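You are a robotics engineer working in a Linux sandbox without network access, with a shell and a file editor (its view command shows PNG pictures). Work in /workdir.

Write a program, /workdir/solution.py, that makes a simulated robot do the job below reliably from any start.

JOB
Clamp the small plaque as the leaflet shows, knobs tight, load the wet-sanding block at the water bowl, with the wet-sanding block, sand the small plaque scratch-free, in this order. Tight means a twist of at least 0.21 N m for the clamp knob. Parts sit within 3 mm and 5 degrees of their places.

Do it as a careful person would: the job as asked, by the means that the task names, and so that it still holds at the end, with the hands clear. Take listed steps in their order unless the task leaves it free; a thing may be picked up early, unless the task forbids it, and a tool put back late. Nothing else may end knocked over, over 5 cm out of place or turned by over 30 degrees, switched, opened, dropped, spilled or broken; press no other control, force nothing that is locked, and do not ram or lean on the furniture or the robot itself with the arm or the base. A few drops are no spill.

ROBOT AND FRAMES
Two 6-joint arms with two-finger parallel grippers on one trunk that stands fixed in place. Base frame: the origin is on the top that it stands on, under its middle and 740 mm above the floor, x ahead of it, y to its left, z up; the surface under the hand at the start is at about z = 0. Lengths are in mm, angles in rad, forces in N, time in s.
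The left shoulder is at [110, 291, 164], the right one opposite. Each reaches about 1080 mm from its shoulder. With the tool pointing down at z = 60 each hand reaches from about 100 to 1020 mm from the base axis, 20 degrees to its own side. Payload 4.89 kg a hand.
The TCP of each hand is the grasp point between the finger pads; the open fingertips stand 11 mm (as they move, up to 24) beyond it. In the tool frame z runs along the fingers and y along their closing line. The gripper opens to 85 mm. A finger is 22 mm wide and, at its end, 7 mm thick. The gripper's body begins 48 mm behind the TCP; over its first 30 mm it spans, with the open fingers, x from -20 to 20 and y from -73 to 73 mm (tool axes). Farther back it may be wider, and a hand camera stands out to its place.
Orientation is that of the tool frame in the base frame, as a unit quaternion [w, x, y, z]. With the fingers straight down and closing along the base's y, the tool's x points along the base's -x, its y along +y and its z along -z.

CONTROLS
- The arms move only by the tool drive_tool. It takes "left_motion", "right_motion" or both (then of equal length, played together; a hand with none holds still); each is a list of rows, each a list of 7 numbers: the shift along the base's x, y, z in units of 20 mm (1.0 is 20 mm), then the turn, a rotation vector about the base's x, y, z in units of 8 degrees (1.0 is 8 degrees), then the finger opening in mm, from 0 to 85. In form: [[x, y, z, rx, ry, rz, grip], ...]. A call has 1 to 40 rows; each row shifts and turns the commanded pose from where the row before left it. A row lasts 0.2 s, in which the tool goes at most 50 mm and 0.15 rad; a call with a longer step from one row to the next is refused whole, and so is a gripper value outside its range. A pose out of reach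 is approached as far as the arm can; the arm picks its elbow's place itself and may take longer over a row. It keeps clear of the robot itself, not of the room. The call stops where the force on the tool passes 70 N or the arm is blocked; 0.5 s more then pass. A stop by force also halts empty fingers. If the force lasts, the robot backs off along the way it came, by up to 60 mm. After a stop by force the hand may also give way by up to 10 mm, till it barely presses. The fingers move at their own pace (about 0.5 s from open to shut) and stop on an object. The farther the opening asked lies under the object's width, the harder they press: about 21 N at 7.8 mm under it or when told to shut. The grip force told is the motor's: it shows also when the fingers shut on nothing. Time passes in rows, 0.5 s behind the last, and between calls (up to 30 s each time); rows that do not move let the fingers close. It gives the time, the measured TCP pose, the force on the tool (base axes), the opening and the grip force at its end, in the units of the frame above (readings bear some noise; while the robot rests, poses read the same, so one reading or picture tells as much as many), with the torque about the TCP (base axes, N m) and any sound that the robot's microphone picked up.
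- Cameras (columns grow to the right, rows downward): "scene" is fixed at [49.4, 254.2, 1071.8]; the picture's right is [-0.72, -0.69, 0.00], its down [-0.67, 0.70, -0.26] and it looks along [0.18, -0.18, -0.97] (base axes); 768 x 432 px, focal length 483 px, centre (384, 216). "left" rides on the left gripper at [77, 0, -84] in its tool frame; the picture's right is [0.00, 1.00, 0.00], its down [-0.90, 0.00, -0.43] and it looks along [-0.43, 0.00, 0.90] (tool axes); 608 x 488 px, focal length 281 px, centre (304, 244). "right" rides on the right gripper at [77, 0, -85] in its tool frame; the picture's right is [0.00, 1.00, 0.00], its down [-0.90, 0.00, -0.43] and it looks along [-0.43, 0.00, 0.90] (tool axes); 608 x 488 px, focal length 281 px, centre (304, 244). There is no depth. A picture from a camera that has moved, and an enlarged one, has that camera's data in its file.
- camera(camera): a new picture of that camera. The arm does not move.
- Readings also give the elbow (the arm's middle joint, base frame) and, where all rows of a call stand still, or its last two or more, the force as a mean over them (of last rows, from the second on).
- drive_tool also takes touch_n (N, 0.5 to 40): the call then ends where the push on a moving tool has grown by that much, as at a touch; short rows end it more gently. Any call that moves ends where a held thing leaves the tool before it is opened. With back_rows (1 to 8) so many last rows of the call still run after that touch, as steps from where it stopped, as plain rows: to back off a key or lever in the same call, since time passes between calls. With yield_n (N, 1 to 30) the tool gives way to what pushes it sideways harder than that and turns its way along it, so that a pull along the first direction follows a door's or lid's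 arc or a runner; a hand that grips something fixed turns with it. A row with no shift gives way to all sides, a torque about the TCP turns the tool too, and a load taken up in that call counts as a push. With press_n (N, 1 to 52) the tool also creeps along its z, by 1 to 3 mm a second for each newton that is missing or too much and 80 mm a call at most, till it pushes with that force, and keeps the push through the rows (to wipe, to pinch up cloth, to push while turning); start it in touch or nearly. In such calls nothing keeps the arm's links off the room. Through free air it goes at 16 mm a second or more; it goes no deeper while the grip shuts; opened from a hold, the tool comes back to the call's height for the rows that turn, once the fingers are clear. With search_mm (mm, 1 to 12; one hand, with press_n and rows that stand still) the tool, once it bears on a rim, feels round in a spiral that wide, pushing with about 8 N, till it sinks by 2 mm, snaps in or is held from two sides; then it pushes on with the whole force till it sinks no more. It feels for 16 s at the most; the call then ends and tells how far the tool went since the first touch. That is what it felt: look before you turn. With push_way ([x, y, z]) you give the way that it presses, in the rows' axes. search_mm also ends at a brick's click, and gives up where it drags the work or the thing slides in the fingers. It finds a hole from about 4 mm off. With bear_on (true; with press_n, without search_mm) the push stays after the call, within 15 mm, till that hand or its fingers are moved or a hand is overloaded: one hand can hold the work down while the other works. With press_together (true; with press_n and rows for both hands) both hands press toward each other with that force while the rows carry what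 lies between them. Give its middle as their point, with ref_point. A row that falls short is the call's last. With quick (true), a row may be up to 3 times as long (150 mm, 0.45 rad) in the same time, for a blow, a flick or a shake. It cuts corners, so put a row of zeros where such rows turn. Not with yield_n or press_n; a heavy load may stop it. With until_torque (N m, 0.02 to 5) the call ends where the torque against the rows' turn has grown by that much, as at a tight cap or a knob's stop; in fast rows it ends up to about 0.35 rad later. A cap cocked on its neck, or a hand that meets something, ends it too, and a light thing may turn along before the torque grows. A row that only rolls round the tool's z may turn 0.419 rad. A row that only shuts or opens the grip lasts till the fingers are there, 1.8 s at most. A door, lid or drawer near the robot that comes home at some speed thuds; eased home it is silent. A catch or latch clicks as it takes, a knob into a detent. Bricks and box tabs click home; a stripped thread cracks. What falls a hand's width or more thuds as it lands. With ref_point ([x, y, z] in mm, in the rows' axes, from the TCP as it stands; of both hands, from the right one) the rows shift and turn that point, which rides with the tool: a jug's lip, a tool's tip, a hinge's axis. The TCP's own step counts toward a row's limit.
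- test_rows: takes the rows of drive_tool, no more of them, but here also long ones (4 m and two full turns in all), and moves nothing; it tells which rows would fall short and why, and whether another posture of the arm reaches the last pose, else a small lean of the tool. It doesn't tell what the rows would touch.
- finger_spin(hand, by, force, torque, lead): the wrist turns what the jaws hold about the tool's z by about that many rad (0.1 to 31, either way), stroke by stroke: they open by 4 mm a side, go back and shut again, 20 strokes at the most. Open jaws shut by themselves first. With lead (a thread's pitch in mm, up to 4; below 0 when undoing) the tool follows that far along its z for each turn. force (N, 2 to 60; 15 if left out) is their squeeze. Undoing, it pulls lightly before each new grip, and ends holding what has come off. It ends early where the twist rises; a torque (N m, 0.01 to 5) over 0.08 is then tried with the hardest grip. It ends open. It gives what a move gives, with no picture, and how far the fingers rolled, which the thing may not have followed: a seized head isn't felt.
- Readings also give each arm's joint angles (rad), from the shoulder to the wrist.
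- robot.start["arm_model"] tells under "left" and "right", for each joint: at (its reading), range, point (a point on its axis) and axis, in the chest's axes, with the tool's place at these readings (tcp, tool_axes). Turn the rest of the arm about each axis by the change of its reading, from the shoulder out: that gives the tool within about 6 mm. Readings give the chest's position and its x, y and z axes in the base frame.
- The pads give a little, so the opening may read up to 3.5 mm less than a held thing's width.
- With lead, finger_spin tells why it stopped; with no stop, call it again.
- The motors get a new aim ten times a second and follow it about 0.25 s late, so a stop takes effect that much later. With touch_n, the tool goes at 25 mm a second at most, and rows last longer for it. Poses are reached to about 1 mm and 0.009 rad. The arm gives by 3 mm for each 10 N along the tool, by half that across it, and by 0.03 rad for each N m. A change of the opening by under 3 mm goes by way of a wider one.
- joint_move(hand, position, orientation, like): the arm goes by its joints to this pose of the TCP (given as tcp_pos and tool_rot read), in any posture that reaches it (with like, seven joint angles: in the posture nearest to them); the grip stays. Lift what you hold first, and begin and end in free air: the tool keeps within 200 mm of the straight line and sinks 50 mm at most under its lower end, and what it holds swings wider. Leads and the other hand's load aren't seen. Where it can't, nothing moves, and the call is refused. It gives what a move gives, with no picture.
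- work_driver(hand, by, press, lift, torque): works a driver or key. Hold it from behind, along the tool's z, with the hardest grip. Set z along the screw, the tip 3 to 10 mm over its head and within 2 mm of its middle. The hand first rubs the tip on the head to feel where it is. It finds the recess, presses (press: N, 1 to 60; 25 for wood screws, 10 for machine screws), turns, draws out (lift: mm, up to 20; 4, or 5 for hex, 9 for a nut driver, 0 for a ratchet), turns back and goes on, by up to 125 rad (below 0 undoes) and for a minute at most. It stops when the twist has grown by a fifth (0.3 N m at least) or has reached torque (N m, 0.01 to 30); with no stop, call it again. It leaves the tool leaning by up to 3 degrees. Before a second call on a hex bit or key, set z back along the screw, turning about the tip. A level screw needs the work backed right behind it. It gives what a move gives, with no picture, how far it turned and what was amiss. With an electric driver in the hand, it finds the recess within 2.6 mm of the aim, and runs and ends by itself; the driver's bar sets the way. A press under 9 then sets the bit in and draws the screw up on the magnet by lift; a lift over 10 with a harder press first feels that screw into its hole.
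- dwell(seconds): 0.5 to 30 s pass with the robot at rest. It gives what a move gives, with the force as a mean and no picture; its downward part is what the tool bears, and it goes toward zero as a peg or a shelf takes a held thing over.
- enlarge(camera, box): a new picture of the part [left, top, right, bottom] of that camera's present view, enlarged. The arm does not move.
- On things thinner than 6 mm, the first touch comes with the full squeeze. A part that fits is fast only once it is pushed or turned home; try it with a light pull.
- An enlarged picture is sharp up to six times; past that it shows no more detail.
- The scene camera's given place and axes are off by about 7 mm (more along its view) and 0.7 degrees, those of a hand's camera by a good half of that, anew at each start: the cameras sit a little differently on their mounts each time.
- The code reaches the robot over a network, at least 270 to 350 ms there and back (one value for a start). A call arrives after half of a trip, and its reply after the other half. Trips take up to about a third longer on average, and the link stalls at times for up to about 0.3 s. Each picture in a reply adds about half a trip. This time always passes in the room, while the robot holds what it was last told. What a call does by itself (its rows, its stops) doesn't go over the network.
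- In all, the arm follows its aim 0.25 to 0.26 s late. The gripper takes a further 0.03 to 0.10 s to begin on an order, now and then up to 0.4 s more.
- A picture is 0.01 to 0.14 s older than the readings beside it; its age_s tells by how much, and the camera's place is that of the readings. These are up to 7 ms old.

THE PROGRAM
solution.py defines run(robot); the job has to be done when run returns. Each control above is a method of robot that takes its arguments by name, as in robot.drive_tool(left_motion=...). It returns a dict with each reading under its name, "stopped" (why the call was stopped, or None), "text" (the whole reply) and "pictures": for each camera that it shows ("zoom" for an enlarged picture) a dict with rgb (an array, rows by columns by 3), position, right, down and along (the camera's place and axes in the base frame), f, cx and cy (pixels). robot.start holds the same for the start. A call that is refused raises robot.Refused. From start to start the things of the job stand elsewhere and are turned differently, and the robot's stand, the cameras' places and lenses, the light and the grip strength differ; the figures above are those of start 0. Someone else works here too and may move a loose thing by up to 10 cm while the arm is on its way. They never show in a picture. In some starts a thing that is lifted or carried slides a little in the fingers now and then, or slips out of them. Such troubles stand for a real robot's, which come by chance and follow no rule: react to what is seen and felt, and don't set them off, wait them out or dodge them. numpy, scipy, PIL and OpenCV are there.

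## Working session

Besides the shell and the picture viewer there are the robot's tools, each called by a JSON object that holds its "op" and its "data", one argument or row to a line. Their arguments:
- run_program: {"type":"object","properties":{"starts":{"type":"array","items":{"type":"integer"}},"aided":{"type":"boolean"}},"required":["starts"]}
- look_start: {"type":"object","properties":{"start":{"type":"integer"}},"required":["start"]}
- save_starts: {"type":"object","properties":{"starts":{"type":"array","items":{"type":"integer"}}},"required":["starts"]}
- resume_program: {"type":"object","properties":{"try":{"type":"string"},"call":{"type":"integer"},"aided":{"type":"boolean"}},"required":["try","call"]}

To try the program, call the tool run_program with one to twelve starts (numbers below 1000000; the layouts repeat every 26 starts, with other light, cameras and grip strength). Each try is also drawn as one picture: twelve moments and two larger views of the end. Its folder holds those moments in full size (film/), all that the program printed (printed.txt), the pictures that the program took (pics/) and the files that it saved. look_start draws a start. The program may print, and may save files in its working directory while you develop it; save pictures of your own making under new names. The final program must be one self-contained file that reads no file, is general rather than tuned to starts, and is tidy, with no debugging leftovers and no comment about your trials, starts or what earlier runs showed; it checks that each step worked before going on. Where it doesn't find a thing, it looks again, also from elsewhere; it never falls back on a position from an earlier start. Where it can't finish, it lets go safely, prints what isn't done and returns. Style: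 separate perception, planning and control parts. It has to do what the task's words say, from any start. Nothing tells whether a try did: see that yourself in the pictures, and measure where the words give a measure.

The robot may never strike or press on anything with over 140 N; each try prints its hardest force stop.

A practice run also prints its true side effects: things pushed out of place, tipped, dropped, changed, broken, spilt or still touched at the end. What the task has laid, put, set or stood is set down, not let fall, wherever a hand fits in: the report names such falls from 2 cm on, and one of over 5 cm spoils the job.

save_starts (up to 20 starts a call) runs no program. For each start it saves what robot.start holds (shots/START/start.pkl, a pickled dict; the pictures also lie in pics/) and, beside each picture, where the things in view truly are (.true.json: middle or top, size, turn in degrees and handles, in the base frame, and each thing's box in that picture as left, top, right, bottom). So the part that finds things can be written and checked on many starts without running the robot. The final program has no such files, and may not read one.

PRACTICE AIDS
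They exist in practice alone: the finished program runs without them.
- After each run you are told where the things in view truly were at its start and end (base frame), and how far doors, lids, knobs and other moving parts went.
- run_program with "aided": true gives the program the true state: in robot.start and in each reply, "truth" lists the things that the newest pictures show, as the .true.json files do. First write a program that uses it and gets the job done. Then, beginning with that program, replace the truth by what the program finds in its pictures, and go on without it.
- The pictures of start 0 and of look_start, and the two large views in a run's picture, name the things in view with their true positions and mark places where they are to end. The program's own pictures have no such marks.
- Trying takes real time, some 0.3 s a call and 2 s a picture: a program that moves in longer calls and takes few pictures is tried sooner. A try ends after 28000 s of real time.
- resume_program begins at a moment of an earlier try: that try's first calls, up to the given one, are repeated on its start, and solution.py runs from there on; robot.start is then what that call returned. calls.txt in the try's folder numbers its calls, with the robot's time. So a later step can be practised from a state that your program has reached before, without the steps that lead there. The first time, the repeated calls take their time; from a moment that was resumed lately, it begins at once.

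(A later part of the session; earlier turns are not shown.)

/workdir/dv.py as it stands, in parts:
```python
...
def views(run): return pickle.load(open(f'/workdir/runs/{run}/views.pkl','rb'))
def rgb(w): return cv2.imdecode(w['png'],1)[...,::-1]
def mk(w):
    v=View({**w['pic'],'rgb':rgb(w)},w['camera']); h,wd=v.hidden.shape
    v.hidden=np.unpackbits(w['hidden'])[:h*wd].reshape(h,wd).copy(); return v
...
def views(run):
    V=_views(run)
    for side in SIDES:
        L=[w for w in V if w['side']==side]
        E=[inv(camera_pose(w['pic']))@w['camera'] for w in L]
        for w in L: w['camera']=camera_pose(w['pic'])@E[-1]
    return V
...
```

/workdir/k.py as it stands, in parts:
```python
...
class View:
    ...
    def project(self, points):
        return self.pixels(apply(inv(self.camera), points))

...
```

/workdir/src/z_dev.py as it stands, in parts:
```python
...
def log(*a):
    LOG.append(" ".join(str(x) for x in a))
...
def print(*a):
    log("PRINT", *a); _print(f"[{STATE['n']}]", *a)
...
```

View /workdir/v/a.png

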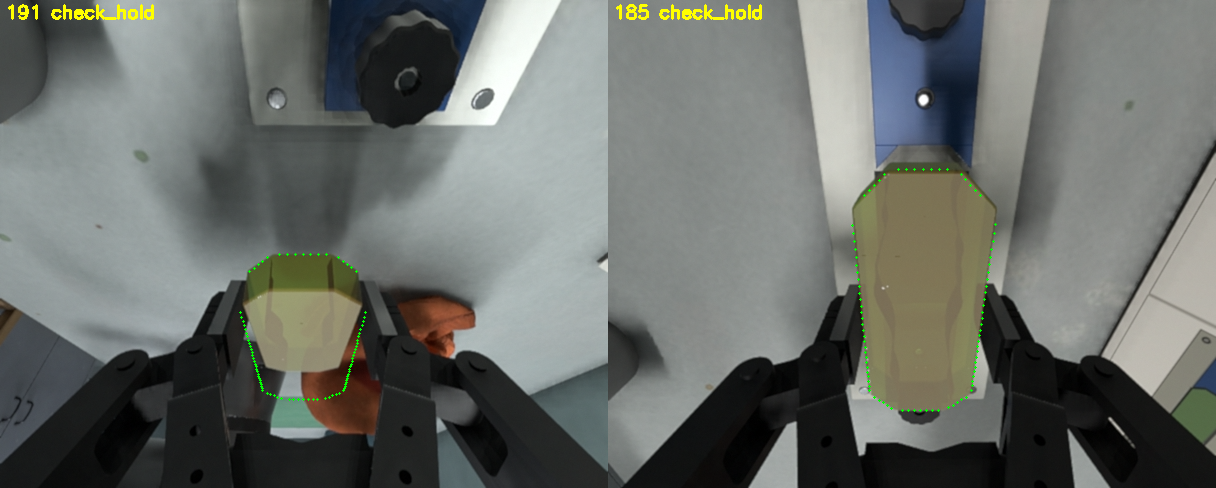

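{"op": "run_program", "data": {
  "starts": [34,50,31,35,38,40,43,44,45,46],
  "aided": true
}}

```text
start 34: the program ran to its end; ended at 792 s after 257 calls; force stops 0; side effects: none; picture: runs/023_start34/film.png
truly, at the start (base frame, mm): small plaque middle [212.0, 335.0, 9.0], turned 33.0 degrees; jig jaw middle [443.0, 191.0, 6.0], turned -166.0 degrees; jig jaw middle [383.0, -49.0, 6.0], turned 0.0 degrees; clamp knob middle [417.0, 23.0, 10.0], turned -124.0 degrees; clamp knob middle [439.0, -143.0, 10.0], turned 150.0 degrees; wet-sanding block middle [446.0, 318.0, 21.0], turned -75.0 degrees; water bowl middle [240.0, 491.0, 22.0], turned -168.0 degrees; sanding leaflet middle [622.0, 144.0, 133.0], turned -88.0 degrees; orange t-shirt middle [353.0, -267.0, 31.0]
truly, at the end (base frame, mm): small plaque middle [295.0, 154.0, 25.0], turned 90.0 degrees; jig jaw middle [295.0, 252.0, 22.0], turned 91.0 degrees; jig jaw middle [295.0, 59.0, 22.0], turned -89.0 degrees; clamp knob middle [295.0, 279.0, 38.0], turned -146.0 degrees; clamp knob middle [295.0, 31.0, 38.0], turned 133.0 degrees; wet-sanding block middle [446.0, 318.0, 21.0], turned -74.0 degrees; water bowl middle [240.0, 491.0, 22.0], turned -168.0 degrees; sanding leaflet middle [622.0, 144.0, 133.0], turned -88.0 degrees; orange t-shirt middle [353.0, -267.0, 31.0]

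start 50: the program ran to its end; ended at 979 s after 314 calls; force stops 0; side effects: none; picture: runs/023_start50/film.png
truly, at the start (base frame, mm): small plaque middle [317.0, 605.0, 9.0], turned 167.0 degrees; jig jaw middle [125.0, 218.0, 6.0], turned -138.0 degrees; jig jaw middle [333.0, 142.0, 6.0], turned 6.0 degrees; clamp knob middle [383.0, 319.0, 10.0], turned 172.0 degrees; clamp knob middle [464.0, 357.0, 10.0], turned -64.0 degrees; wet-sanding block middle [473.0, 680.0, 21.0], turned -134.0 degrees; water bowl middle [86.0, 736.0, 22.0], turned 35.0 degrees; orange t-shirt middle [353.0, -17.0, 31.0]
truly, at the end (base frame, mm): small plaque middle [295.0, 406.0, 31.0], turned 90.0 degrees; jig jaw middle [295.0, 309.0, 22.0], turned -91.0 degrees; jig jaw middle [295.0, 501.0, 22.0], turned 90.0 degrees; clamp knob middle [295.0, 529.0, 38.0], turned 151.0 degrees; clamp knob middle [295.0, 281.0, 38.0], turned -81.0 degrees; wet-sanding block middle [473.0, 680.0, 21.0], turned -134.0 degrees; water bowl middle [86.0, 736.0, 22.0], turned 35.0 degrees; orange t-shirt middle [353.0, -17.0, 31.0]; sanding leaflet middle [622.0, 405.0, 133.0], turned -92.0 degrees
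[106] Setback (fit the first jaw): the jig jaw does not sit in its place.
[144] Setback (fit the second jaw): the jig jaw slipped out of the fingers.
[161] Setback (fit the second jaw): the jig jaw slipped out of the fingers.
[174] Setback (fit the second jaw): the jig jaw is no longer where it was.
[287] Setback (lay the plaque between the jaws): the plaque does not sit in its place.
[300] Setback (lay the plaque between the jaws): the plaque slipped out of the fingers.
[306] Setback (lay the plaque between the jaws): no hand can get at the plaque.
[309] Setback (lay the plaque between the jaws): no hand can get at the plaque.
[312] Setback (lay the plaque between the jaws): no hand can get at the plaque.
[313] Setback (lay the plaque between the jaws): no hand can get at the plaque.
[314] Setback (lay the plaque between the jaws): no hand can get at the plaque.
[314] Stopped: could not lay the plaque between the jaws. Not done: lay the plaque between the jaws; wet the block and sand the plaque; put the block back.

start 31: the program ran to its end; ended at 766 s after 256 calls; force stops 0; side effects: none; picture: runs/023_start31/film.png
truly, at the start (base frame, mm): small plaque middle [244.0, 320.0, 9.0], turned -148.0 degrees; jig jaw middle [108.0, -68.0, 6.0], turned -177.0 degrees; jig jaw middle [426.0, 20.0, 6.0], turned 101.0 degrees; clamp knob middle [331.0, -96.0, 10.0], turned -3.0 degrees; clamp knob middle [358.0, -178.0, 10.0], turned 108.0 degrees; wet-sanding block middle [399.0, 340.0, 21.0], turned 76.0 degrees; water bowl middle [251.0, 467.0, 22.0], turned -85.0 degrees; sanding leaflet middle [603.0, 78.0, 133.0], turned -96.0 degrees; orange t-shirt middle [353.0, -317.0, 31.0]
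truly, at the end (base frame, mm): small plaque middle [294.0, 106.0, 25.0], turned -90.0 degrees; jig jaw middle [295.0, 202.0, 22.0], turned 90.0 degrees; jig jaw middle [295.0, 8.0, 22.0], turned -90.0 degrees; clamp knob middle [295.0, 229.0, 38.0], turned -13.0 degrees; clamp knob middle [295.0, -19.0, 38.0], turned 81.0 degrees; wet-sanding block middle [398.0, 338.0, 21.0], turned 76.0 degrees; water bowl middle [251.0, 467.0, 22.0], turned -85.0 degrees; sanding leaflet middle [603.0, 78.0, 133.0], turned -96.0 degrees; orange t-shirt middle [353.0, -317.0, 31.0]

start 35: the program ran to its end; ended at 799 s after 267 calls; force stops 0; side effects: none; picture: runs/023_start35/film.png
truly, at the start (base frame, mm): small plaque middle [316.0, 320.0, 9.0], turned -177.0 degrees; jig jaw middle [138.0, -68.0, 6.0], turned 113.0 degrees; jig jaw middle [303.0, -128.0, 6.0], turned -105.0 degrees; clamp knob middle [425.0, -47.0, 10.0], turned 169.0 degrees; clamp knob middle [378.0, -171.0, 10.0], turned -111.0 degrees; wet-sanding block middle [434.0, 191.0, 21.0], turned 104.0 degrees; water bowl middle [311.0, 459.0, 22.0], turned 13.0 degrees; sanding leaflet middle [602.0, 201.0, 133.0], turned -94.0 degrees; orange t-shirt middle [353.0, -317.0, 31.0]
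truly, at the end (base frame, mm): small plaque middle [295.0, 105.0, 25.0], turned -90.0 degrees; jig jaw middle [295.0, 201.0, 22.0], turned 91.0 degrees; jig jaw middle [294.0, 9.0, 22.0], turned -90.0 degrees; clamp knob middle [295.0, 229.0, 38.0], turned 142.0 degrees; clamp knob middle [295.0, -19.0, 38.0], turned -113.0 degrees; wet-sanding block middle [433.0, 191.0, 21.0], turned 104.0 degrees; water bowl middle [311.0, 459.0, 22.0], turned 13.0 degrees; sanding leaflet middle [602.0, 201.0, 133.0], turned -94.0 degrees; orange t-shirt middle [353.0, -317.0, 31.0]
[83] Setback (fit the first jaw): the jig jaw slipped out of the fingers.

start 38: the program ran to its end; ended at 805 s after 252 calls; force stops 0; side effects: none; picture: runs/023_start38/film.png
truly, at the start (base frame, mm): small plaque middle [202.0, 337.0, 9.0], turned -179.0 degrees; jig jaw middle [121.0, -146.0, 6.0], turned -57.0 degrees; jig jaw middle [322.0, -160.0, 6.0], turned 60.0 degrees; clamp knob middle [376.0, 126.0, 10.0], turned -76.0 degrees; clamp knob middle [385.0, -1.0, 10.0], turned 37.0 degrees; wet-sanding block middle [328.0, 321.0, 21.0], turned 114.0 degrees; water bowl middle [236.0, 479.0, 22.0], turned -132.0 degrees; sanding leaflet middle [537.0, 67.0, 133.0], turned -90.0 degrees; orange t-shirt middle [303.0, -317.0, 31.0]
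truly, at the end (base frame, mm): small plaque middle [245.0, 104.0, 25.0], turned -90.0 degrees; jig jaw middle [246.0, 8.0, 22.0], turned -90.0 degrees; jig jaw middle [245.0, 202.0, 22.0], turned 91.0 degrees; clamp knob middle [245.0, 229.0, 38.0], turned -107.0 degrees; clamp knob middle [245.0, -19.0, 38.0], turned 8.0 degrees; wet-sanding block middle [329.0, 320.0, 21.0], turned 113.0 degrees; water bowl middle [236.0, 479.0, 22.0], turned -132.0 degrees; sanding leaflet middle [537.0, 67.0, 133.0], turned -90.0 degrees; orange t-shirt middle [303.0, -317.0, 31.0]

start 40: the program ran to its end; ended at 775 s after 249 calls; force stops 0; side effects: none; picture: runs/023_start40/film.png
truly, at the start (base frame, mm): small plaque middle [185.0, 272.0, 9.0], turned 29.0 degrees; jig jaw middle [126.0, -43.0, 6.0], turned -43.0 degrees; jig jaw middle [167.0, 80.0, 6.0], turned 76.0 degrees; clamp knob middle [419.0, 21.0, 10.0], turned -6.0 degrees; clamp knob middle [470.0, -74.0, 10.0], turned -1.0 degrees; wet-sanding block middle [426.0, 123.0, 21.0], turned 69.0 degrees; water bowl middle [350.0, 459.0, 22.0], turned -147.0 degrees; sanding leaflet middle [596.0, 181.0, 133.0], turned -83.0 degrees
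truly, at the end (base frame, mm): small plaque middle [296.0, 105.0, 25.0], turned 90.0 degrees; jig jaw middle [295.0, 9.0, 22.0], turned -91.0 degrees; jig jaw middle [296.0, 202.0, 22.0], turned 90.0 degrees; clamp knob middle [295.0, 229.0, 38.0], turned -35.0 degrees; clamp knob middle [295.0, -19.0, 38.0], turned -18.0 degrees; wet-sanding block middle [425.0, 123.0, 21.0], turned 69.0 degrees; water bowl middle [350.0, 459.0, 22.0], turned -147.0 degrees; sanding leaflet middle [596.0, 181.0, 133.0], turned -83.0 degrees; orange t-shirt middle [353.0, -317.0, 31.0]

start 43: the program ran to its end; ended at 844 s after 358 calls; force stops 0; side effects: none; picture: runs/023_start43/film.png
truly, at the start (base frame, mm): small plaque middle [256.0, 437.0, 9.0], turned 104.0 degrees; jig jaw middle [135.0, 124.0, 6.0], turned 139.0 degrees; jig jaw middle [121.0, -135.0, 6.0], turned -29.0 degrees; clamp knob middle [412.0, 9.0, 10.0], turned -131.0 degrees; clamp knob middle [446.0, -73.0, 10.0], turned -110.0 degrees; wet-sanding block middle [361.0, 319.0, 21.0], turned -174.0 degrees; water bowl middle [433.0, 473.0, 22.0], turned 179.0 degrees; sanding leaflet middle [595.0, 103.0, 133.0], turned -87.0 degrees
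truly, at the end (base frame, mm): small plaque middle [256.0, 437.0, 9.0], turned 104.0 degrees; jig jaw middle [264.0, 202.0, 22.0], turned 92.0 degrees; jig jaw middle [122.0, -135.0, 6.0], turned -30.0 degrees; clamp knob middle [412.0, 9.0, 10.0], turned -131.0 degrees; clamp knob middle [446.0, -73.0, 10.0], turned -110.0 degrees; wet-sanding block middle [361.0, 319.0, 21.0], turned -174.0 degrees; water bowl middle [433.0, 473.0, 22.0], turned 179.0 degrees; orange t-shirt middle [353.0, -317.0, 31.0]
[88] Setback (fit the first jaw): the jig jaw slipped out of the fingers.
[136] Setback (fit the first jaw): the jig jaw does not go into its place.
[158] Setback (fit the first jaw): the jig jaw slipped out of the fingers.
[201] Setback (fit the first jaw): the jig jaw does not go into its place.
[206] While setting down: the jig jaw slipped out of the fingers.
[249] Setback (fit the first jaw): the jig jaw does not go into its place.
[296] Setback (fit the first jaw): the jig jaw does not go into its place.
[349] Setback (fit the first jaw): the jig jaw does not go into its place.
[358] Stopped: could not fit the first jaw. Not done: fit the first jaw; fit the second jaw; tighten the first knob; tighten the second knob; lay the plaque between the jaws; wet the block and sand the plaque; put the block back.

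start 44: the program ran to its end; ended at 779 s after 259 calls; force stops 0; side effects: none; picture: runs/023_start44/film.png
truly, at the start (base frame, mm): small plaque middle [110.0, 234.0, 9.0], turned 58.0 degrees; jig jaw middle [135.0, 53.0, 6.0], turned 136.0 degrees; jig jaw middle [119.0, -69.0, 6.0], turned -38.0 degrees; clamp knob middle [256.0, -86.0, 10.0], turned 14.0 degrees; clamp knob middle [386.0, -133.0, 10.0], turned -38.0 degrees; wet-sanding block middle [384.0, 292.0, 21.0], turned -8.0 degrees; water bowl middle [359.0, 430.0, 22.0], turned -142.0 degrees; sanding leaflet middle [594.0, 83.0, 133.0], turned -93.0 degrees; orange t-shirt middle [353.0, -317.0, 31.0]
truly, at the end (base frame, mm): small plaque middle [295.0, 104.0, 25.0], turned 90.0 degrees; jig jaw middle [295.0, 202.0, 22.0], turned 90.0 degrees; jig jaw middle [296.0, 8.0, 22.0], turned -90.0 degrees; clamp knob middle [295.0, 229.0, 38.0], turned -18.0 degrees; clamp knob middle [295.0, -19.0, 38.0], turned -56.0 degrees; wet-sanding block middle [384.0, 294.0, 21.0], turned -7.0 degrees; water bowl middle [359.0, 430.0, 22.0], turned -142.0 degrees; sanding leaflet middle [594.0, 83.0, 133.0], turned -93.0 degrees; orange t-shirt middle [353.0, -317.0, 31.0]

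start 45: the program ran to its end; ended at 847 s after 283 calls; force stops 0; side effects: none; picture: runs/023_start45/film.png
truly, at the start (base frame, mm): small plaque middle [127.0, 230.0, 9.0], turned 13.0 degrees; jig jaw middle [178.0, -68.0, 6.0], turned -110.0 degrees; jig jaw middle [141.0, 51.0, 6.0], turned -61.0 degrees; clamp knob middle [420.0, 3.0, 10.0], turned 13.0 degrees; clamp knob middle [348.0, -129.0, 10.0], turned 86.0 degrees; wet-sanding block middle [417.0, 118.0, 21.0], turned 25.0 degrees; water bowl middle [365.0, 445.0, 22.0], turned -107.0 degrees; sanding leaflet middle [599.0, 163.0, 133.0], turned -84.0 degrees; orange t-shirt middle [353.0, -317.0, 31.0]
truly, at the end (base frame, mm): small plaque middle [295.0, 104.0, 25.0], turned 90.0 degrees; jig jaw middle [294.0, 8.0, 22.0], turned -91.0 degrees; jig jaw middle [295.0, 201.0, 22.0], turned 91.0 degrees; clamp knob middle [295.0, 229.0, 38.0], turned -7.0 degrees; clamp knob middle [295.0, -19.0, 38.0], turned 71.0 degrees; wet-sanding block middle [417.0, 118.0, 21.0], turned 25.0 degrees; water bowl middle [365.0, 445.0, 22.0], turned -107.0 degrees; sanding leaflet middle [599.0, 163.0, 133.0], turned -84.0 degrees; orange t-shirt middle [353.0, -317.0, 31.0]
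[207] Setback (lay the plaque between the jaws): the plaque does not sit in its place.

start 46: the program ran to its end; ended at 2179 s after 419 calls; force stops 0; side effects: none; picture: runs/023_start46/film.png
truly, at the start (base frame, mm): small plaque middle [250.0, 414.0, 9.0], turned 3.0 degrees; jig jaw middle [107.0, 132.0, 6.0], turned -45.0 degrees; jig jaw middle [121.0, 7.0, 6.0], turned 104.0 degrees; clamp knob middle [421.0, 148.0, 10.0], turned 168.0 degrees; clamp knob middle [401.0, 9.0, 10.0], turned 1.0 degrees; wet-sanding block middle [407.0, 222.0, 21.0], turned 91.0 degrees; water bowl middle [456.0, 537.0, 22.0], turned -109.0 degrees; sanding leaflet middle [584.0, 205.0, 133.0], turned -90.0 degrees; orange t-shirt middle [353.0, -217.0, 31.0]
truly, at the end (base frame, mm): small plaque middle [250.0, 414.0, 9.0], turned 3.0 degrees; jig jaw middle [294.0, 301.0, 22.0], turned 90.0 degrees; jig jaw middle [295.0, 109.0, 22.0], turned -90.0 degrees; clamp knob middle [292.0, 34.0, 15.0], turned 83.0 degrees; clamp knob middle [295.0, 329.0, 38.0], turned -12.0 degrees; wet-sanding block middle [407.0, 222.0, 21.0], turned 91.0 degrees; water bowl middle [456.0, 537.0, 22.0], turned -109.0 degrees; orange t-shirt middle [353.0, -217.0, 31.0]; sanding leaflet middle [584.0, 205.0, 133.0], turned -90.0 degrees
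[134] Setback (tighten the first knob): the clamp knob is no longer where it was.
[149] Setback (tighten the first knob): the clamp knob slipped out of the fingers.
[150] While drawing back: the right arm stopped: stopped in row 1 (right hand): the held thing left the tool; the commanded pose is now the measured one.
[211] Setback (tighten the second knob): the knob did not run down its thread till tight.
[248] Setback (tighten the second knob): the knob did not run down its thread till tight.
[282] Setback (tighten the second knob): the knob did not run down its thread till tight.
[324] Setback (tighten the second knob): the knob did not run down its thread till tight.
[360] Setback (tighten the second knob): the knob did not run down its thread till tight.
[363] While setting down: the clamp knob slipped out of the fingers.
[391] Setback (tighten the second knob): the knob did not run down its thread till tight.
[419] Setback (tighten the second knob): the clamp knob is no longer where it was.
[419] Stopped: could not tighten the second knob. Not done: tighten the second knob; lay the plaque between the jaws; wet the block and sand the plaque; put the block back.
```

```bash
cd /workdir && tail -qn1 runs/023*/log.txt | tr '\n' ';'; echo; cat > lg.sh <<'EOF'
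# lg.sh run from to : compact log between call numbers
awk -v a=$2 -v b=$3 '/^[0-9]+ /{n=$1} n>=a && n<=b' runs/$1/log.txt | grep -v "make_way" | awk '!( $3=="drive" && $5==1 && $6 !~ /^\{/ && $0 !~ /stopped/ && lastw==$NF ) {print} $3=="drive"{lastw=$NF}' | sed -e 's/head pan, tilt: [^|]*|\?//; s/stopped in row \([0-9]*\) ([a-z]* hand): /STOP\1 /; s/the force on the tool changed by as much as was asked/touch/; s/the [a-z]* tool went since the first touch:/went/; s/ drive / /; s/ mid \[.*//' | cut -c1-${4:-170}
EOF
sh lg.sh 023_start43 70 137; grep calib runs/023_start43/log.txt
```

```text
calls 256 cpu 47 MB 227;calls 257 cpu 46 MB 233;calls 267 cpu 49 MB 233;calls 252 cpu 50 MB 249;calls 249 cpu 47 MB 240;calls 358 cpu 69 MB 233;calls 259 cpu 46 MB 233;calls 283 cpu 51 MB 230;calls 419 cpu 78 MB 259;calls 314 cpu 1968 MB 229;
71 t133 r 38  (297.7,103.0,127.6|-100.4|-0.2,-0.0) f [0.4, -0.5, -1.1] w 85.3 
72 camera right
  calib 7 [-2.2 -4.1 -0.8] [-3.3 -0.1  7.2] (295.1,104.9,0.0|90.1|0.0,0.0) 1.00 0.93
>> persist fit the first jaw 
>> take right jig jaw cost 0.1 grasp (27.5,0.0,22.5|0.0|0.0,0.0)
74 t138 l 11  (253.7,153.9,561.4|-29.5|0.3,0.3) f [0.5, 0.9, -0.1] w 85.1 
75 t139 r 1  (297.6,103.1,127.5|-100.3|-0.2,-0.0) f [0.1, -0.7, 0.3] w 67.9 
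77 t147 r 33  (112.6,142.3,111.4|139.1|-0.1,0.2) f [-0.9, 0.4, 0.4] w 67.9 
78 camera right
  fit confirm jig jaw (133.1,125.5,0.0|139.3|0.0,0.0) -> (134.5,124.1,0.0|138.7|0.0,0.0) seen 1.00 sup 1.00 true [135.0, 124.0, 6.0] 139.0 0
80 t150 r 4  (112.4,142.1,66.5|138.8|0.2,-0.2) f [-1.3, 0.3, -0.9] w 67.9 
82 t156 r 19 {'touch_n': 6} (115.6,142.6,22.1|138.4|-0.3,0.1) f [-0.4, 0.2, -0.7] w 67.9 
83 camera right
  fit confirm jig jaw (134.5,124.1,0.0|138.7|0.0,0.0) -> (134.8,123.6,0.0|138.9|0.0,0.0) seen 1.00 sup 1.00 true [135.0, 124.0, 6.0] 139.0 0
85 t159 r 1  (114.6,142.0,23.3|139.0|-0.1,0.1) f [-0.3, -0.7, 3.0] w 52.2 
86 t161 r 6  (113.4,142.4,94.1|139.0|0.1,0.1) f [0.7, 0.6, -0.4] w 52.2 
>> bring right 
88 t165 r 7  (295.0,229.7,95.3|90.0|0.2,0.2) f [-0.5, 0.9, 0.6] w 0.1 STOP7 the held thing left the tool
PRINT Setback (fit the first jaw): the jig jaw slipped out of the fingers.
89 t166 r 2  (295.0,229.4,117.2|90.0|0.2,0.2) f [0.2, 0.1, 0.4] w 0.1 
>> search 
91 t168 l 6  (149.5,257.5,438.6|-15.1|-0.3,-0.2) f [0.5, -0.1, -0.1] w 85.1 
93 t172 r 13  (294.6,202.2,259.4|0.0|0.2,-0.1) f [-0.1, -0.7, 0.6] w 0.1 
94 camera right
96 t179 r 21  (295.2,203.2,260.6|150.0|-0.2,0.2) f [0.5, 0.5, -0.3] w 0.1 
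97 camera right
  things [('jig', '(295.1,105.1,0.0|90.1|0.0,0.0)'), ('jig jaw', '(121.6,-135.2,0.0|-28.7|0.0,0.0)'), ('clamp knob', '(453.6,-80.5,0.0|-11.3|0.0,0.0)'), ('clamp knob', '(
>> take right jig jaw cost 1.6 grasp (27.5,0.0,22.5|0.0|0.0,0.0)
98 t182 r 1  (295.2,203.1,260.4|149.9|-0.2,0.2) f [0.0, -0.4, -0.4] w 68.3 
100 t188 r 25  (145.4,-149.9,112.2|-28.7|0.3,0.1) f [0.2, -0.4, -0.7] w 68.3 
101 camera right
  fit confirm jig jaw (121.6,-135.2,0.0|-28.7|0.0,0.0) -> (122.4,-135.2,0.0|-29.5|0.0,0.0) seen 1.00 sup 1.00 true [121.0, -135.0, 6.0] -29.0 0
103 t191 r 4  (146.1,-148.8,68.0|-29.4|-0.5,-0.0) f [-0.9, 0.3, -0.6] w 68.3 
104 t196 r 19 {'touch_n': 6} (146.4,-148.9,21.7|-29.5|-0.0,0.1) f [0.2, 0.0, -0.7] w 68.3 
105 camera right
  fit confirm jig jaw (122.4,-135.2,0.0|-29.5|0.0,0.0) -> (123.5,-135.8,0.0|-29.4|0.0,0.0) seen 1.00 sup 0.91 true [121.0, -135.0, 6.0] -29.0 0
107 t199 r 1  (147.8,-149.6,22.4|-29.0|0.1,-0.4) f [0.5, -0.4, -0.1] w 52.1 
108 t202 r 7  (147.3,-149.6,95.5|-29.0|0.1,-0.4) f [0.2, 0.5, -1.5] w 52.1 
>> bring right 
110 t206 r 16  (292.6,227.5,94.1|89.8|-0.2,-0.0) f [-1.0, 0.6, -0.4] w 52.1 
111 camera right
  fit check_hold jig jaw (292.6,199.4,71.9|89.8|-0.2,0.4) -> (292.2,198.2,69.5|89.6|-0.1,-3.1) seen 0.76 sup 0.80 true [293.0, 198.0, 76.0] 90.0 3
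>> insert right    
112 t209 r 2  (296.4,233.0,73.7|90.2|0.1,2.8) f [0.2, 0.2, -1.5] w 52.1 
115 t213 r 18 {'touch_n': 3} (294.3,233.9,68.9|90.7|0.2,3.2) f [0.2, -0.8, 0.5] w 52.1 STOP4 touch
116 t217 r 3 {'press_n': 8, 'search_mm': 3} (294.5,233.5,50.8|90.5|0.3,4.9) f [0.5, -0.1, 0.4] w 52.1 went [0.2, -0.2, -18.0] | STOP3 it sank and bears again, or is held 
117 t222 r 3 {'press_n': 8, 'search_mm': 3} (296.1,231.8,50.4|91.1|0.7,4.9) f [-1.1, 0.8, 0.7] w 52.1 went [1.4, -1.8, 0.0] | STOP3 it sank and bears again, or is held fr
118 t224 r 4  (295.8,231.0,94.0|91.1|0.6,4.8) f [1.1, 0.5, -1.1] w 52.1 
119 camera right
  fit check_hold jig jaw (295.7,199.8,71.9|90.8|0.6,1.6) -> (295.7,199.4,70.9|91.1|0.6,-0.9) seen 0.78 sup 0.81 true [296.0, 199.0, 77.0] 91.0 1
120 t227 r 2  (295.6,232.9,75.2|89.9|-0.1,5.8) f [0.2, -0.4, -0.9] w 52.1 
125 t235 r 18 {'touch_n': 3} (295.0,233.3,50.8|90.0|-0.1,5.6) f [0.2, 0.5, 0.1] w 52.1 STOP12 touch
126 t243 r 3 {'press_n': 8, 'search_mm': 4} (295.5,233.9,50.7|90.6|0.4,5.4) f [0.1, -0.6, 1.2] w 52.1 went [0.4, 1.0, 0.0] | STOP3 it sank and bears again, or is held fro
127 t248 r 3 {'press_n': 8, 'search_mm': 4} (293.9,231.9,50.7|90.6|0.0,4.9) f [1.2, 0.3, 0.4] w 52.1 went [-1.3, -2.1, 0.1] | STOP3 it sank and bears again, or is held fr
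128 t250 r 4  (294.9,230.5,95.3|90.6|0.0,4.9) f [-0.2, -0.8, -0.8] w 52.1 
129 camera right
  fit check_hold jig jaw (294.8,198.9,72.3|90.7|-0.0,-0.8) -> (294.8,199.1,72.1|90.7|-0.0,-0.8) seen 0.78 sup 0.79 true [295.0, 199.0, 79.0] 90.0 0
130 t253 r 2  (294.3,234.6,73.9|90.1|0.2,5.3) f [0.9, 0.3, -0.3] w 52.1 
132 t257 r 18 {'touch_n': 3} (295.8,233.1,51.0|90.0|-0.2,6.0) f [-0.2, -0.4, 0.9] w 52.1 STOP12 touch
133 t264 r 3 {'press_n': 8, 'search_mm': 5} (294.2,232.2,50.8|89.8|-0.0,4.9) f [1.5, 0.4, 1.9] w 52.1 went [-1.2, -1.3, 0.0] | STOP3 it sank and bears again, or is held f
134 t282 r 3 {'press_n': 8, 'search_mm': 5} (295.5,234.3,50.6|89.1|0.0,5.6) f [4.8, -16.7, 8.8] w 52.1 went [1.6, 1.9, 0.0]
135 t283 r 4  (292.7,239.5,90.8|88.9|0.3,5.0) f [0.8, -0.5, -0.9] w 52.1 
136 camera right
  fit check_hold jig jaw (291.6,208.0,67.7|89.1|0.2,-0.6) -> (291.6,208.5,67.8|88.8|0.2,0.4) seen 0.78 sup 0.77 true [292.0, 208.0, 74.0] 89.0 1
PRINT Setback (fit the first jaw): the jig jaw does not go into its place.
>> put_down right 
>> bring right 
  calib 7 [ 4.7 -1.8  8.6] [ 5.2 -9.7  5.8] (295.0,105.2,0.0|90.0|0.0,0.0) 1.00 0.97
  calib 7 [-2.2 -4.1 -0.8] [-3.3 -0.1  7.2] (295.1,104.9,0.0|90.1|0.0,0.0) 1.00 0.93
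```

```bash
cd /workdir && sh lg.sh 023_start46 145 215 200
```

```text
145 t285 r 19 {'touch_n': 6} (428.0,65.7,31.6|-6.9|0.1,-0.2) f [-0.3, -0.2, -0.1] w 52.5 
146 camera right
  fit confirm clamp knob (426.9,66.2,0.0|-6.9|0.0,0.0) -> (426.3,65.8,0.0|-9.6|0.0,0.0) seen 1.00 sup 1.00 true [427.0, 66.0, 10.0] 156.0 0
148 t288 r 1  (425.8,65.3,30.6|-6.9|0.1,-0.2) f [0.2, 0.2, 0.3] w 29.9 
149 t291 r 7  (425.0,65.9,103.1|-6.9|0.1,-0.2) f [-0.5, 0.1, -0.2] w 0.2 
PRINT Setback (tighten the first knob): the clamp knob slipped out of the fingers.
150 t292 r 2  (425.1,66.0,102.7|-6.9|0.1,-0.2) f [-0.4, 0.5, -0.5] w 0.2 STOP1 the held thing left the tool
PRINT While drawing back: the right arm stopped: STOP1 the held thing left the tool; the commanded pose is now the measured one.
>> search 
152 t294 r 5  (425.9,66.7,260.9|0.0|0.1,-0.0) f [0.9, -0.9, -0.3] w 0.2 
153 camera right
  things [('jig', '(295.0,204.9,0.0|90.1|0.0,0.0)'), ('jig jaw', '(295.1,108.4,16.0|-89.9|0.0,0.0)'), ('jig jaw', '(294.9,301.4,16.0|90.1|0.0,0.0)'), ('clamp knob', '(399.1,4.8,0.0|1.4|0.0,0.0)'), ('p
>> take right clamp knob cost 0.0 grasp (0.0,0.0,31.0|120.0|0.0,0.0)
154 t297 r 1  (426.1,66.8,260.6|-0.1|-0.0,0.1) f [0.8, 0.1, 0.4] w 51.9 
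156 t302 r 17  (398.1,4.6,121.6|121.5|-0.4,-0.1) f [0.0, -0.3, 1.0] w 51.9 
157 camera right
  fit confirm clamp knob (399.1,4.8,0.0|1.4|0.0,0.0) -> (401.3,8.8,0.0|-2.9|0.0,0.0) seen 1.00 sup 1.00 true [401.0, 9.0, 10.0] 1.0 0
159 t304 r 4  (402.4,9.6,75.5|121.4|0.2,-0.0) f [1.5, 0.0, -0.1] w 51.9 
160 t309 r 18 {'touch_n': 6} (400.2,9.1,30.5|121.4|0.2,-0.0) f [-0.4, 0.3, -0.1] w 51.9 
161 camera right
  fit confirm clamp knob (401.3,8.8,0.0|1.4|0.0,0.0) -> (401.4,8.5,0.0|0.1|0.0,0.0) seen 1.00 sup 1.00 true [401.0, 9.0, 10.0] 1.0 0
163 t312 r 1  (401.7,8.9,30.5|121.4|0.2,-0.0) f [0.8, 0.4, 0.0] w 30.9 
164 t314 r 7  (400.7,8.1,103.0|121.4|0.2,-0.0) f [-0.2, -0.1, -0.1] w 30.9 
>> bring right 
166 t318 r 11  (296.0,329.4,102.6|120.3|0.3,0.0) f [-0.3, 0.8, -0.4] w 30.0 
167 camera right
  fit check_hold clamp knob (296.0,329.2,72.1|0.2|-0.1,0.1) -> (294.1,331.7,70.5|0.2|3.8,2.3) seen 0.58 sup 0.95 true [295.0, 330.0, 82.0] 10.0 1
>> insert right    
168 t319 r 2  (295.3,329.3,84.4|119.9|-0.3,4.7) f [0.4, -0.2, -0.6] w 30.0 
173 t325 r 10 {'touch_n': 3} (295.7,328.8,77.1|120.5|-0.2,4.1) f [0.6, 0.1, 0.5] w 30.0 STOP5 touch
174 t329 r 3 {'press_n': 6, 'search_mm': 3} (295.2,329.4,66.2|120.5|0.1,4.2) f [0.3, -1.1, 0.9] w 29.7 went [-0.7, 0.6, -10.7] | STOP3 it sank and bears again, or is held from two sides
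175 t330 r 1  (295.2,329.4,66.2|120.5|0.1,4.2) f [-0.1, 0.1, 0.3] w 52.1 
177 t394 finge r 0 {'hand': 'right', 'by': 19, 'lead': 1.25, 'torque': 0.3} (295.0,329.2,62.4|-68.2|-0.3,0.2) f [-0.1, 0.0, 0.3] w 44.9 fingers rolled: 19.007 | strokes: 7
178 t455 finge r 0 {'hand': 'right', 'by': 19, 'lead': 1.25, 'torque': 0.3} (294.8,328.9,60.7|-88.2|0.4,-0.1) f [0.7, -0.5, 1.1] w 44.9 fingers rolled: 16.057 | strokes: 6
179 t480 finge r 0 {'hand': 'right', 'by': 19, 'lead': 1.25, 'torque': 0.3} (295.7,328.6,60.5|-35.7|-0.2,-0.5) f [-1.4, 0.0, -0.6] w 45.1 fingers rolled: 2.601 | strokes: 3 | stopped: the twist at the
180 t482 r 5  (295.3,328.3,116.5|-35.7|-0.1,-0.5) f [0.3, -1.1, -0.9] w 45.1 
>> persist tighten the second knob 
>> take right clamp knob cost 1.8 grasp (0.0,0.0,31.0|30.0|0.0,0.0)
181 t483 r 1  (295.6,328.3,116.1|-35.7|-0.2,-0.5) f [-0.5, 1.3, -0.5] w 51.7 
183 t487 r 11  (464.8,51.3,119.7|23.2|0.3,-0.2) f [0.7, 0.4, 0.8] w 51.7 
184 camera right
  fit confirm clamp knob (464.5,52.3,0.0|-6.9|0.0,0.0) -> (464.5,50.7,0.0|-8.1|0.0,0.0) seen 1.00 sup 0.86 true [466.0, 51.0, 10.0] 44.0 180
186 t489 r 4  (464.1,52.1,78.0|23.1|0.0,0.2) f [-0.1, -0.6, 0.0] w 51.7 
189 t496 r 18 {'touch_n': 6} (465.1,49.5,32.8|23.1|0.1,-0.1) f [-0.1, 0.6, -0.3] w 51.7 
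190 camera right
  fit confirm clamp knob (464.5,50.7,0.0|-6.9|0.0,0.0) -> (461.9,50.1,0.0|-27.9|0.0,0.0) seen 1.00 sup 0.92 true [466.0, 51.0, 10.0] 44.0 180
193 t500 r 1  (461.5,50.5,30.8|23.1|-0.0,0.4) f [-1.0, -0.1, -0.2] w 29.9 
194 t502 r 7  (460.9,50.8,103.6|23.1|-0.0,0.4) f [-0.8, 0.0, 0.3] w 29.9 
>> bring right 
196 t505 r 6  (294.4,81.4,102.5|30.3|-0.3,0.2) f [-0.7, -0.3, -0.5] w 29.9 
197 camera right
  fit check_hold clamp knob (294.8,81.4,71.7|0.3|-0.1,-0.3) -> (298.0,83.3,66.1|0.3|-0.6,0.6) seen 0.67 sup 0.92 true [299.0, 83.0, 82.0] 52.0 180
>> insert right    
198 t507 r 2  (292.9,77.9,89.0|30.0|0.2,-0.8) f [0.0, 0.4, 0.8] w 29.9 
200 t510 r 10 {'touch_n': 3} (290.8,78.2,63.3|30.0|-0.1,-0.4) f [0.5, 0.1, -0.7] w 29.9 
201 t515 r 3 {'press_n': 6, 'search_mm': 3} (291.3,79.8,59.0|29.9|-0.5,-0.4) f [-1.5, -0.7, 0.7] w 29.9 went [0.3, 1.3, -0.2] | STOP3 it sank and bears again, or is held from two sides
202 t516 r 1  (291.3,79.7,58.9|29.9|-0.5,-0.4) f [-0.5, -0.1, 0.8] w 51.9 
206 t582 finge r 0 {'hand': 'right', 'by': 19, 'lead': 1.25, 'torque': 0.3} (294.9,81.4,57.6|-100.2|-0.4,0.4) f [0.0, -0.2, 0.3] w 44.7 fingers rolled: 17.977 | strokes: 7
207 t642 finge r 0 {'hand': 'right', 'by': 19, 'lead': 1.25, 'torque': 0.3} (295.1,80.6,58.3|-100.6|-0.1,0.1) f [0.1, -0.2, -0.2] w 44.7 fingers rolled: 15.708 | strokes: 6
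208 t702 finge r 0 {'hand': 'right', 'by': 19, 'lead': 1.25, 'torque': 0.3} (294.9,81.1,57.3|-101.3|0.6,-0.0) f [0.2, 1.0, 1.4] w 44.7 fingers rolled: 15.708 | strokes: 6
209 t761 finge r 0 {'hand': 'right', 'by': 19, 'lead': 1.25, 'torque': 0.3} (294.8,81.0,58.3|-101.6|0.7,-0.1) f [-0.7, 1.1, 0.3] w 44.7 fingers rolled: 15.708 | strokes: 6
210 t772 finge r 0 {'hand': 'right', 'by': -19, 'lead': -1.25} (294.8,80.8,63.6|-161.9|0.2,0.5) f [0.5, -0.1, -0.7] w 29.5 fingers rolled: -5.236 | strokes: 2 | stopped: it has come off its thread and
211 t773 r 1  (294.8,80.8,63.6|-161.9|0.2,0.5) f [0.1, -0.5, 0.1] w 29.5 
PRINT Setback (tighten the second knob): the knob did not run down its thread till tight.
212 t774 r 4  (294.6,80.3,108.4|-161.9|0.2,0.5) f [-0.4, 0.4, -0.4] w 29.5 
>> put_down right 
>> bring right 
214 t780 r 24  (422.1,64.3,108.0|23.4|-0.1,-0.4) f [-0.3, 0.0, -0.4] w 29.5 
215 camera right
  fit check_hold clamp knob (426.2,66.1,71.6|-6.5|-0.1,0.2) -> (422.9,64.5,71.8|-6.5|0.2,-0.4) seen 0.61 sup 1.00 true [423.0, 64.0, 88.0] 46.0 180
```

```bash
cd /workdir && cat > t25.py <<'EOF'
from dv import *
V=views('023_start46'); ims=[]
for w in V:
    if w['n']<150: continue
    for t in w['truth']:
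        if 'knob' in t['name'] and t['centre'][1]<300 and w['n'] in (153,157,161,167,184,190,197,215)+tuple(range(360,420)):
            v=mk(w); c=np.array(t['centre'],float); p=v.project(c); d=np.linalg.norm(c-v.camera[:3,3]); s=v.focal/d*34
            if not(20<p[0]<588 and 20<p[1]<468): continue
            M=np.array([[100/s,0,100-p[0]*100/s],[0,100/s,100-p[1]*100/s]])
            im=cv2.warpAffine(rgb(w)[...,::-1].copy(),M,(200,200),flags=cv2.INTER_CUBIC)
            im=(255*(im/255.)**.6).astype('uint8')
            cv2.putText(im,f"{w['n']} z{c[2]:.0f} t{t.get('tilt')}",(2,14),0,.5,(0,255,255),1); ims.append(im)
print(len(ims)); ims=ims[:18]+[ims[0]*0]*(18-len(ims[:18]))
cv2.imwrite('v/a.png',np.vstack([np.hstack(ims[i:i+6]) for i in (0,6,12)]))
print([t for t in V[-1]['truth'] if 'knob' in t['name']])
EOF
python t25.py
```

```text
22
[{'name': 'clamp knob', 'centre': [292.0, 34.0, 15.0], 'size': [32.0, 32.0, 20.0], 'yaw': 83.0, 'tilt': 90, 'foot_top_z': [-6.0, 36.0]}, {'name': 'clamp knob', 'centre': [295.0, 329.0, 38.0], 'size': [32.0, 32.0, 20.0], 'yaw': -12.0, 'tilt': 0, 'foot_top_z': [28.0, 48.0]}]
```

View /workdir/v/a.png

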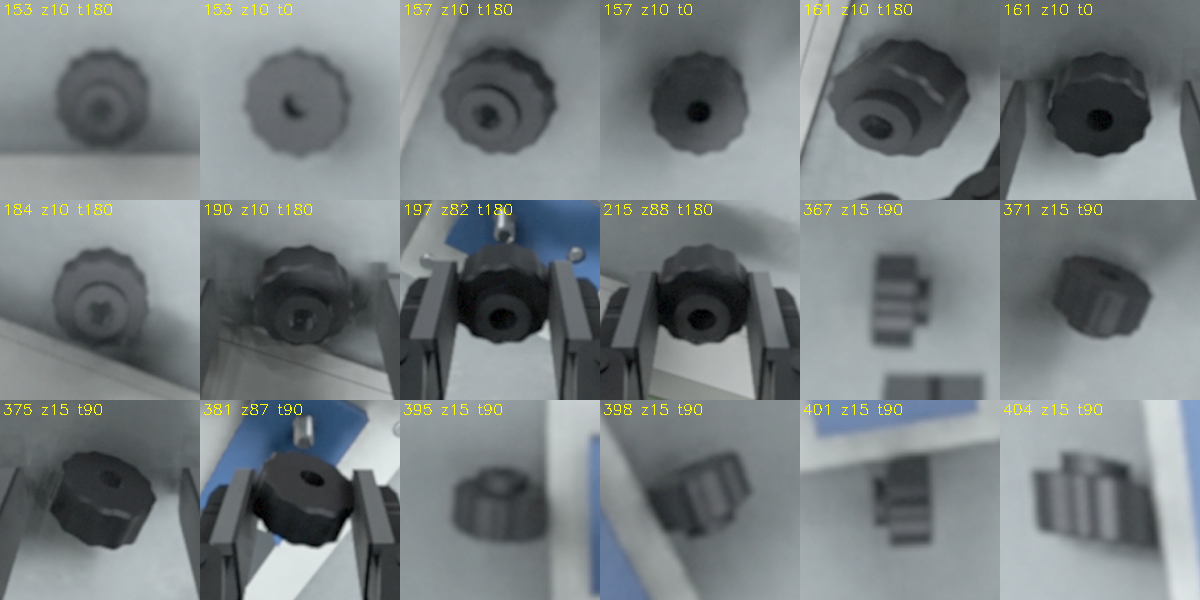

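```bash
cd /workdir && sh lg.sh 023_start45 192 207 190; echo; sh lg.sh 023_start50 272 306 190; echo;  sh lg.sh 023_start50 94 106 190; grep -h "fit verify" runs/023*/log.txt | sed 's/ mid.*//; s/  fit verify//' | awk '{print}' | grep plaque | cut -c1-150
```

```text
192 t676 r 1  (126.6,229.2,24.6|13.6|0.1,-0.1) f [0.1, 0.5, 0.5] w 51.8 
193 t678 r 7  (127.5,228.2,97.6|13.6|0.1,-0.0) f [-0.5, 0.2, -1.3] w 51.8 
>> bring right 
195 t681 r 11  (295.6,105.4,96.0|89.7|-0.0,0.2) f [-0.5, -0.4, -0.4] w 51.8 
196 camera right
  fit check_hold plaque (295.6,105.8,71.4|89.7|-0.0,0.3) -> (295.9,105.9,70.4|89.7|0.0,-0.6) seen 0.64 sup 0.98 true [296.0, 106.0, 80.0] 89.0 0
>> lay_in right  
197 t683 r 2  (294.9,107.2,72.2|90.1|-0.3,-7.5) f [0.3, -0.1, -1.8] w 51.8 
198 t686 r 12 {'touch_n': 3} (293.3,107.8,48.3|90.1|0.5,-7.5) f [-0.5, 2.0, 0.6] w 51.8 STOP11 touch
199 t688 r 15 {'touch_n': 4} (293.2,106.0,48.2|90.1|0.4,-7.4) f [-0.8, -0.3, -1.5] w 51.8 STOP3 touch
200 t690 r 10 {'touch_n': 8} (293.5,107.7,47.0|90.2|-0.2,-2.1) f [-0.5, -1.6, 1.5] w 51.8 STOP9 touch
201 t692 r 3 {'press_n': 6} (293.5,107.8,46.9|90.2|-0.2,-2.1) f [-0.8, -0.7, 4.1] w 51.8 
202 t694 r 1  (293.5,107.8,46.8|90.2|-0.2,-2.1) f [-0.4, 0.7, -0.1] w 70.5 
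203 t696 r 8  (294.5,108.7,136.0|90.2|0.2,-2.6) f [-0.9, -0.6, -0.5] w 70.5 
204 camera right
206 t700 r 13  (293.4,104.4,145.7|-179.7|-0.2,-0.3) f [0.2, 0.4, -0.7] w 70.5 
207 camera right
  fit verify plaque (295.0,105.1,16.4|90.0|0.0,0.0) -> (292.6,109.8,21.4|90.0|5.5,-6.6) seen 1.00 sup 1.00 true [294.0, 109.0, 32.0] 90.0 6
PRINT Setback (lay the plaque between the jaws): the plaque does not sit in its place.
>> take right plaque cost 0.0 grasp (0.0,0.0,24.7|0.0|0.0,0.0)

272 t796 l 1  (295.2,609.8,26.6|-12.7|-0.0,-12.0) f [0.5, -0.1, 0.0] w 52.1 
273 t798 l 6  (294.2,609.0,98.8|-12.7|0.1,-12.0) f [0.2, -0.3, -1.9] w 52.1 
>> bring left 
275 t802 l 11  (295.5,428.5,98.1|-90.0|0.1,-11.9) f [0.7, 0.6, -1.3] w 52.1 
276 camera left
  fit check_hold plaque (295.5,406.5,71.5|90.0|-0.1,-0.1) -> (295.7,406.4,71.6|89.9|-0.1,-0.0) seen 0.69 sup 1.00 true [296.0, 407.0, 81.0] 90.0 0
>> lay_in left  
277 t804 l 2  (294.9,428.0,76.4|-89.9|-0.0,-4.2) f [-0.1, -0.7, -2.1] w 52.1 
278 t807 l 13 {'touch_n': 3} (295.3,428.6,54.2|-89.9|0.1,-4.0) f [-0.2, 0.5, 0.3] w 52.1 STOP12 touch
279 t809 l 15 {'touch_n': 4} (295.7,423.8,55.4|-89.9|0.2,-3.8) f [0.2, 1.1, -0.8] w 52.1 STOP8 touch
280 t812 l 13 {'touch_n': 8} (295.0,426.1,50.8|-89.8|-0.1,-6.9) f [0.9, -1.0, 0.2] w 52.1 STOP7 touch
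281 t813 l 3 {'press_n': 6} (295.1,426.1,50.6|-89.8|-0.1,-6.7) f [-0.1, 0.9, 4.6] w 52.1 
282 t815 l 1  (295.0,426.0,50.6|-89.8|-0.1,-6.7) f [0.0, 0.0, -0.8] w 70.2 
283 t817 l 8  (294.6,425.3,139.2|-89.8|-0.4,-7.5) f [-0.7, -0.7, -0.1] w 70.2 
284 camera left
286 t822 l 14  (294.1,404.0,145.9|0.3|0.2,-0.0) f [-0.9, -0.3, -0.3] w 70.2 
287 camera left
  fit verify plaque (294.9,405.0,16.4|90.0|0.0,0.0) -> (295.4,406.4,21.3|90.0|0.2,-5.6) seen 1.00 sup 0.97 true [295.0, 406.0, 31.0] 90.0 6
PRINT Setback (lay the plaque between the jaws): the plaque does not sit in its place.
>> take right plaque cost 0.0 grasp (0.0,0.0,24.7|0.0|0.0,0.0)
289 t826 l 10  (104.4,239.6,339.8|-30.4|0.2,0.1) f [-1.1, -0.3, -0.5] w 70.2 
290 t828 r 1  (247.1,-42.0,339.1|44.7|-0.2,0.1) f [0.4, -1.4, -0.8] w 70.4 
292 t832 r 16  (295.4,406.1,135.3|89.6|0.1,-5.3) f [-0.4, 0.2, 0.5] w 70.4 
293 camera right
  fit confirm plaque (295.4,406.4,21.3|90.0|0.2,-5.6) -> (294.9,406.7,21.4|89.8|0.2,-5.6) seen 1.00 sup 1.00 true [295.0, 406.0, 31.0] 90.0 6
295 t835 r 4  (295.5,403.6,91.4|90.2|0.4,-5.9) f [0.8, -0.8, -0.4] w 70.4 
296 t840 r 19 {'touch_n': 6} (294.8,402.7,45.9|89.7|0.1,-5.8) f [0.7, -0.1, 0.6] w 70.4 
297 camera right
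  fit confirm plaque (294.9,406.7,21.4|89.8|0.2,-5.6) -> (295.3,407.0,21.4|89.6|0.2,-5.6) seen 1.00 sup 1.00 true [295.0, 406.0, 31.0] 90.0 6
299 t843 r 1  (295.5,404.6,46.3|89.8|0.1,-5.9) f [-0.4, -0.4, 2.5] w 51.9 
300 t845 r 5  (294.5,404.6,96.2|89.8|0.3,-5.5) f [0.0, -0.5, 0.3] w 0.0 STOP5 the held thing left the tool
PRINT Setback (lay the plaque between the jaws): the plaque slipped out of the fingers.
301 t846 r 2  (294.7,405.2,117.3|89.8|0.3,-5.5) f [0.5, -0.1, 0.0] w 0.0 
>> search 
303 t851 r 16  (246.5,-44.5,339.6|44.9|0.2,-0.4) f [0.0, -0.3, 0.0] w 0.0 
305 t854 l 9  (294.3,407.6,259.4|0.2|0.0,0.2) f [-0.3, 0.2, 0.2] w 70.2 
306 camera left
  things [('jig', '(294.9,405.0,0.0|90.0|0.0,0.0)'), ('jig jaw', '(294.8,501.5,16.0|90.0|0.0,0.0)'), ('clamp knob', '(295.0,281.0,28.0|0.0|0.0,0.0)'), ('clamp knob', '(294.8,529.0,28.0|0.0|0
PRINT Setback (lay the plaque between the jaws): no hand can get at the plaque.
>> search 

95 t162 l 13  (294.3,534.6,98.3|90.0|-0.4,11.9) f [0.2, 0.1, -0.4] w 51.9 
96 camera left
  fit check_hold jig jaw (294.5,503.2,73.1|90.0|-0.4,-0.0) -> (294.2,502.8,71.0|90.1|-0.4,-6.3) seen 0.80 sup 1.00 true [295.0, 502.0, 77.0] 90.0 5
>> insert left    
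97 t164 l 2  (295.8,534.9,74.8|89.8|0.2,18.3) f [0.1, 0.0, -0.1] w 51.9 
99 t169 l 18 {'touch_n': 3} (294.6,535.8,41.1|90.2|-0.1,18.3) f [0.2, -0.1, -0.5] w 51.9 STOP16 touch
100 t186 l 3 {'press_n': 8, 'search_mm': 3} (295.5,534.9,40.9|89.2|0.1,17.6) f [-2.5, 3.1, 7.2] w 51.9 went [1.1, -1.1, -0.3]
101 t188 l 1  (295.5,534.9,40.8|89.2|0.1,17.5) f [-0.2, 1.3, 0.7] w 68.5 
102 t190 l 8  (295.5,533.0,128.6|89.6|0.3,17.9) f [0.5, 0.3, -0.2] w 68.5 
103 camera left
105 t195 l 15  (295.1,502.0,146.6|179.7|-0.3,-0.0) f [0.1, 0.6, -0.3] w 68.5 
106 camera left
  fit verify jig jaw (294.8,501.5,16.0|90.0|0.0,0.0) -> (295.0,501.2,16.3|89.0|-3.8,-1.1) seen 1.00 sup 1.00 true [295.0, 501.0, 22.0] 89.0 0
PRINT Setback (fit the first jaw): the jig jaw does not sit in its place.
>> take left jig jaw cost 0.6 grasp (31.8,0.0,24.3|0.0|0.0,12.0)
 plaque (294.9,105.1,16.4|90.0|0.0,0.0) -> (294.3,106.5,15.9|89.7|-2.4,-0.2) seen 1.00 sup 0.95 true [294.0, 106.0, 25.0] -90.0 0
 plaque (295.0,155.0,16.4|90.1|0.0,0.0) -> (294.5,154.2,14.4|90.2|-0.0,0.8) seen 1.00 sup 0.99 true [295.0, 154.0, 25.0] 90.0 0
 plaque (295.0,105.0,16.4|90.1|0.0,0.0) -> (295.3,105.9,14.9|89.5|-0.6,1.3) seen 1.00 sup 0.94 true [295.0, 105.0, 25.0] -90.0 0
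 plaque (244.9,105.0,16.4|90.0|0.0,0.0) -> (244.6,104.2,14.7|89.5|-1.6,0.0) seen 1.00 sup 1.00 true [245.0, 104.0, 25.0] -90.0 0
 plaque (295.0,104.9,16.4|89.9|0.0,0.0) -> (295.5,105.7,13.6|89.6|-1.3,-0.7) seen 1.00 sup 1.00 true [295.0, 105.0, 25.0] 90.0 0
 plaque (294.9,105.1,16.4|89.9|0.0,0.0) -> (295.8,104.0,14.9|89.7|0.3,-0.2) seen 1.00 sup 1.00 true [295.0, 104.0, 25.0] 90.0 0
 plaque (295.0,105.1,16.4|90.0|0.0,0.0) -> (292.6,109.8,21.4|90.0|5.5,-6.6) seen 1.00 sup 1.00 true [294.0, 109.0, 32.0] 90.0 6
 plaque (295.0,105.1,16.4|90.0|0.0,0.0) -> (295.3,104.2,14.3|89.5|0.1,-0.4) seen 1.00 sup 1.00 true [295.0, 104.0, 25.0] 90.0 0
 plaque (294.9,405.0,16.4|90.0|0.0,0.0) -> (295.4,406.4,21.3|90.0|0.2,-5.6) seen 1.00 sup 0.97 true [295.0, 406.0, 31.0] 90.0 6
```

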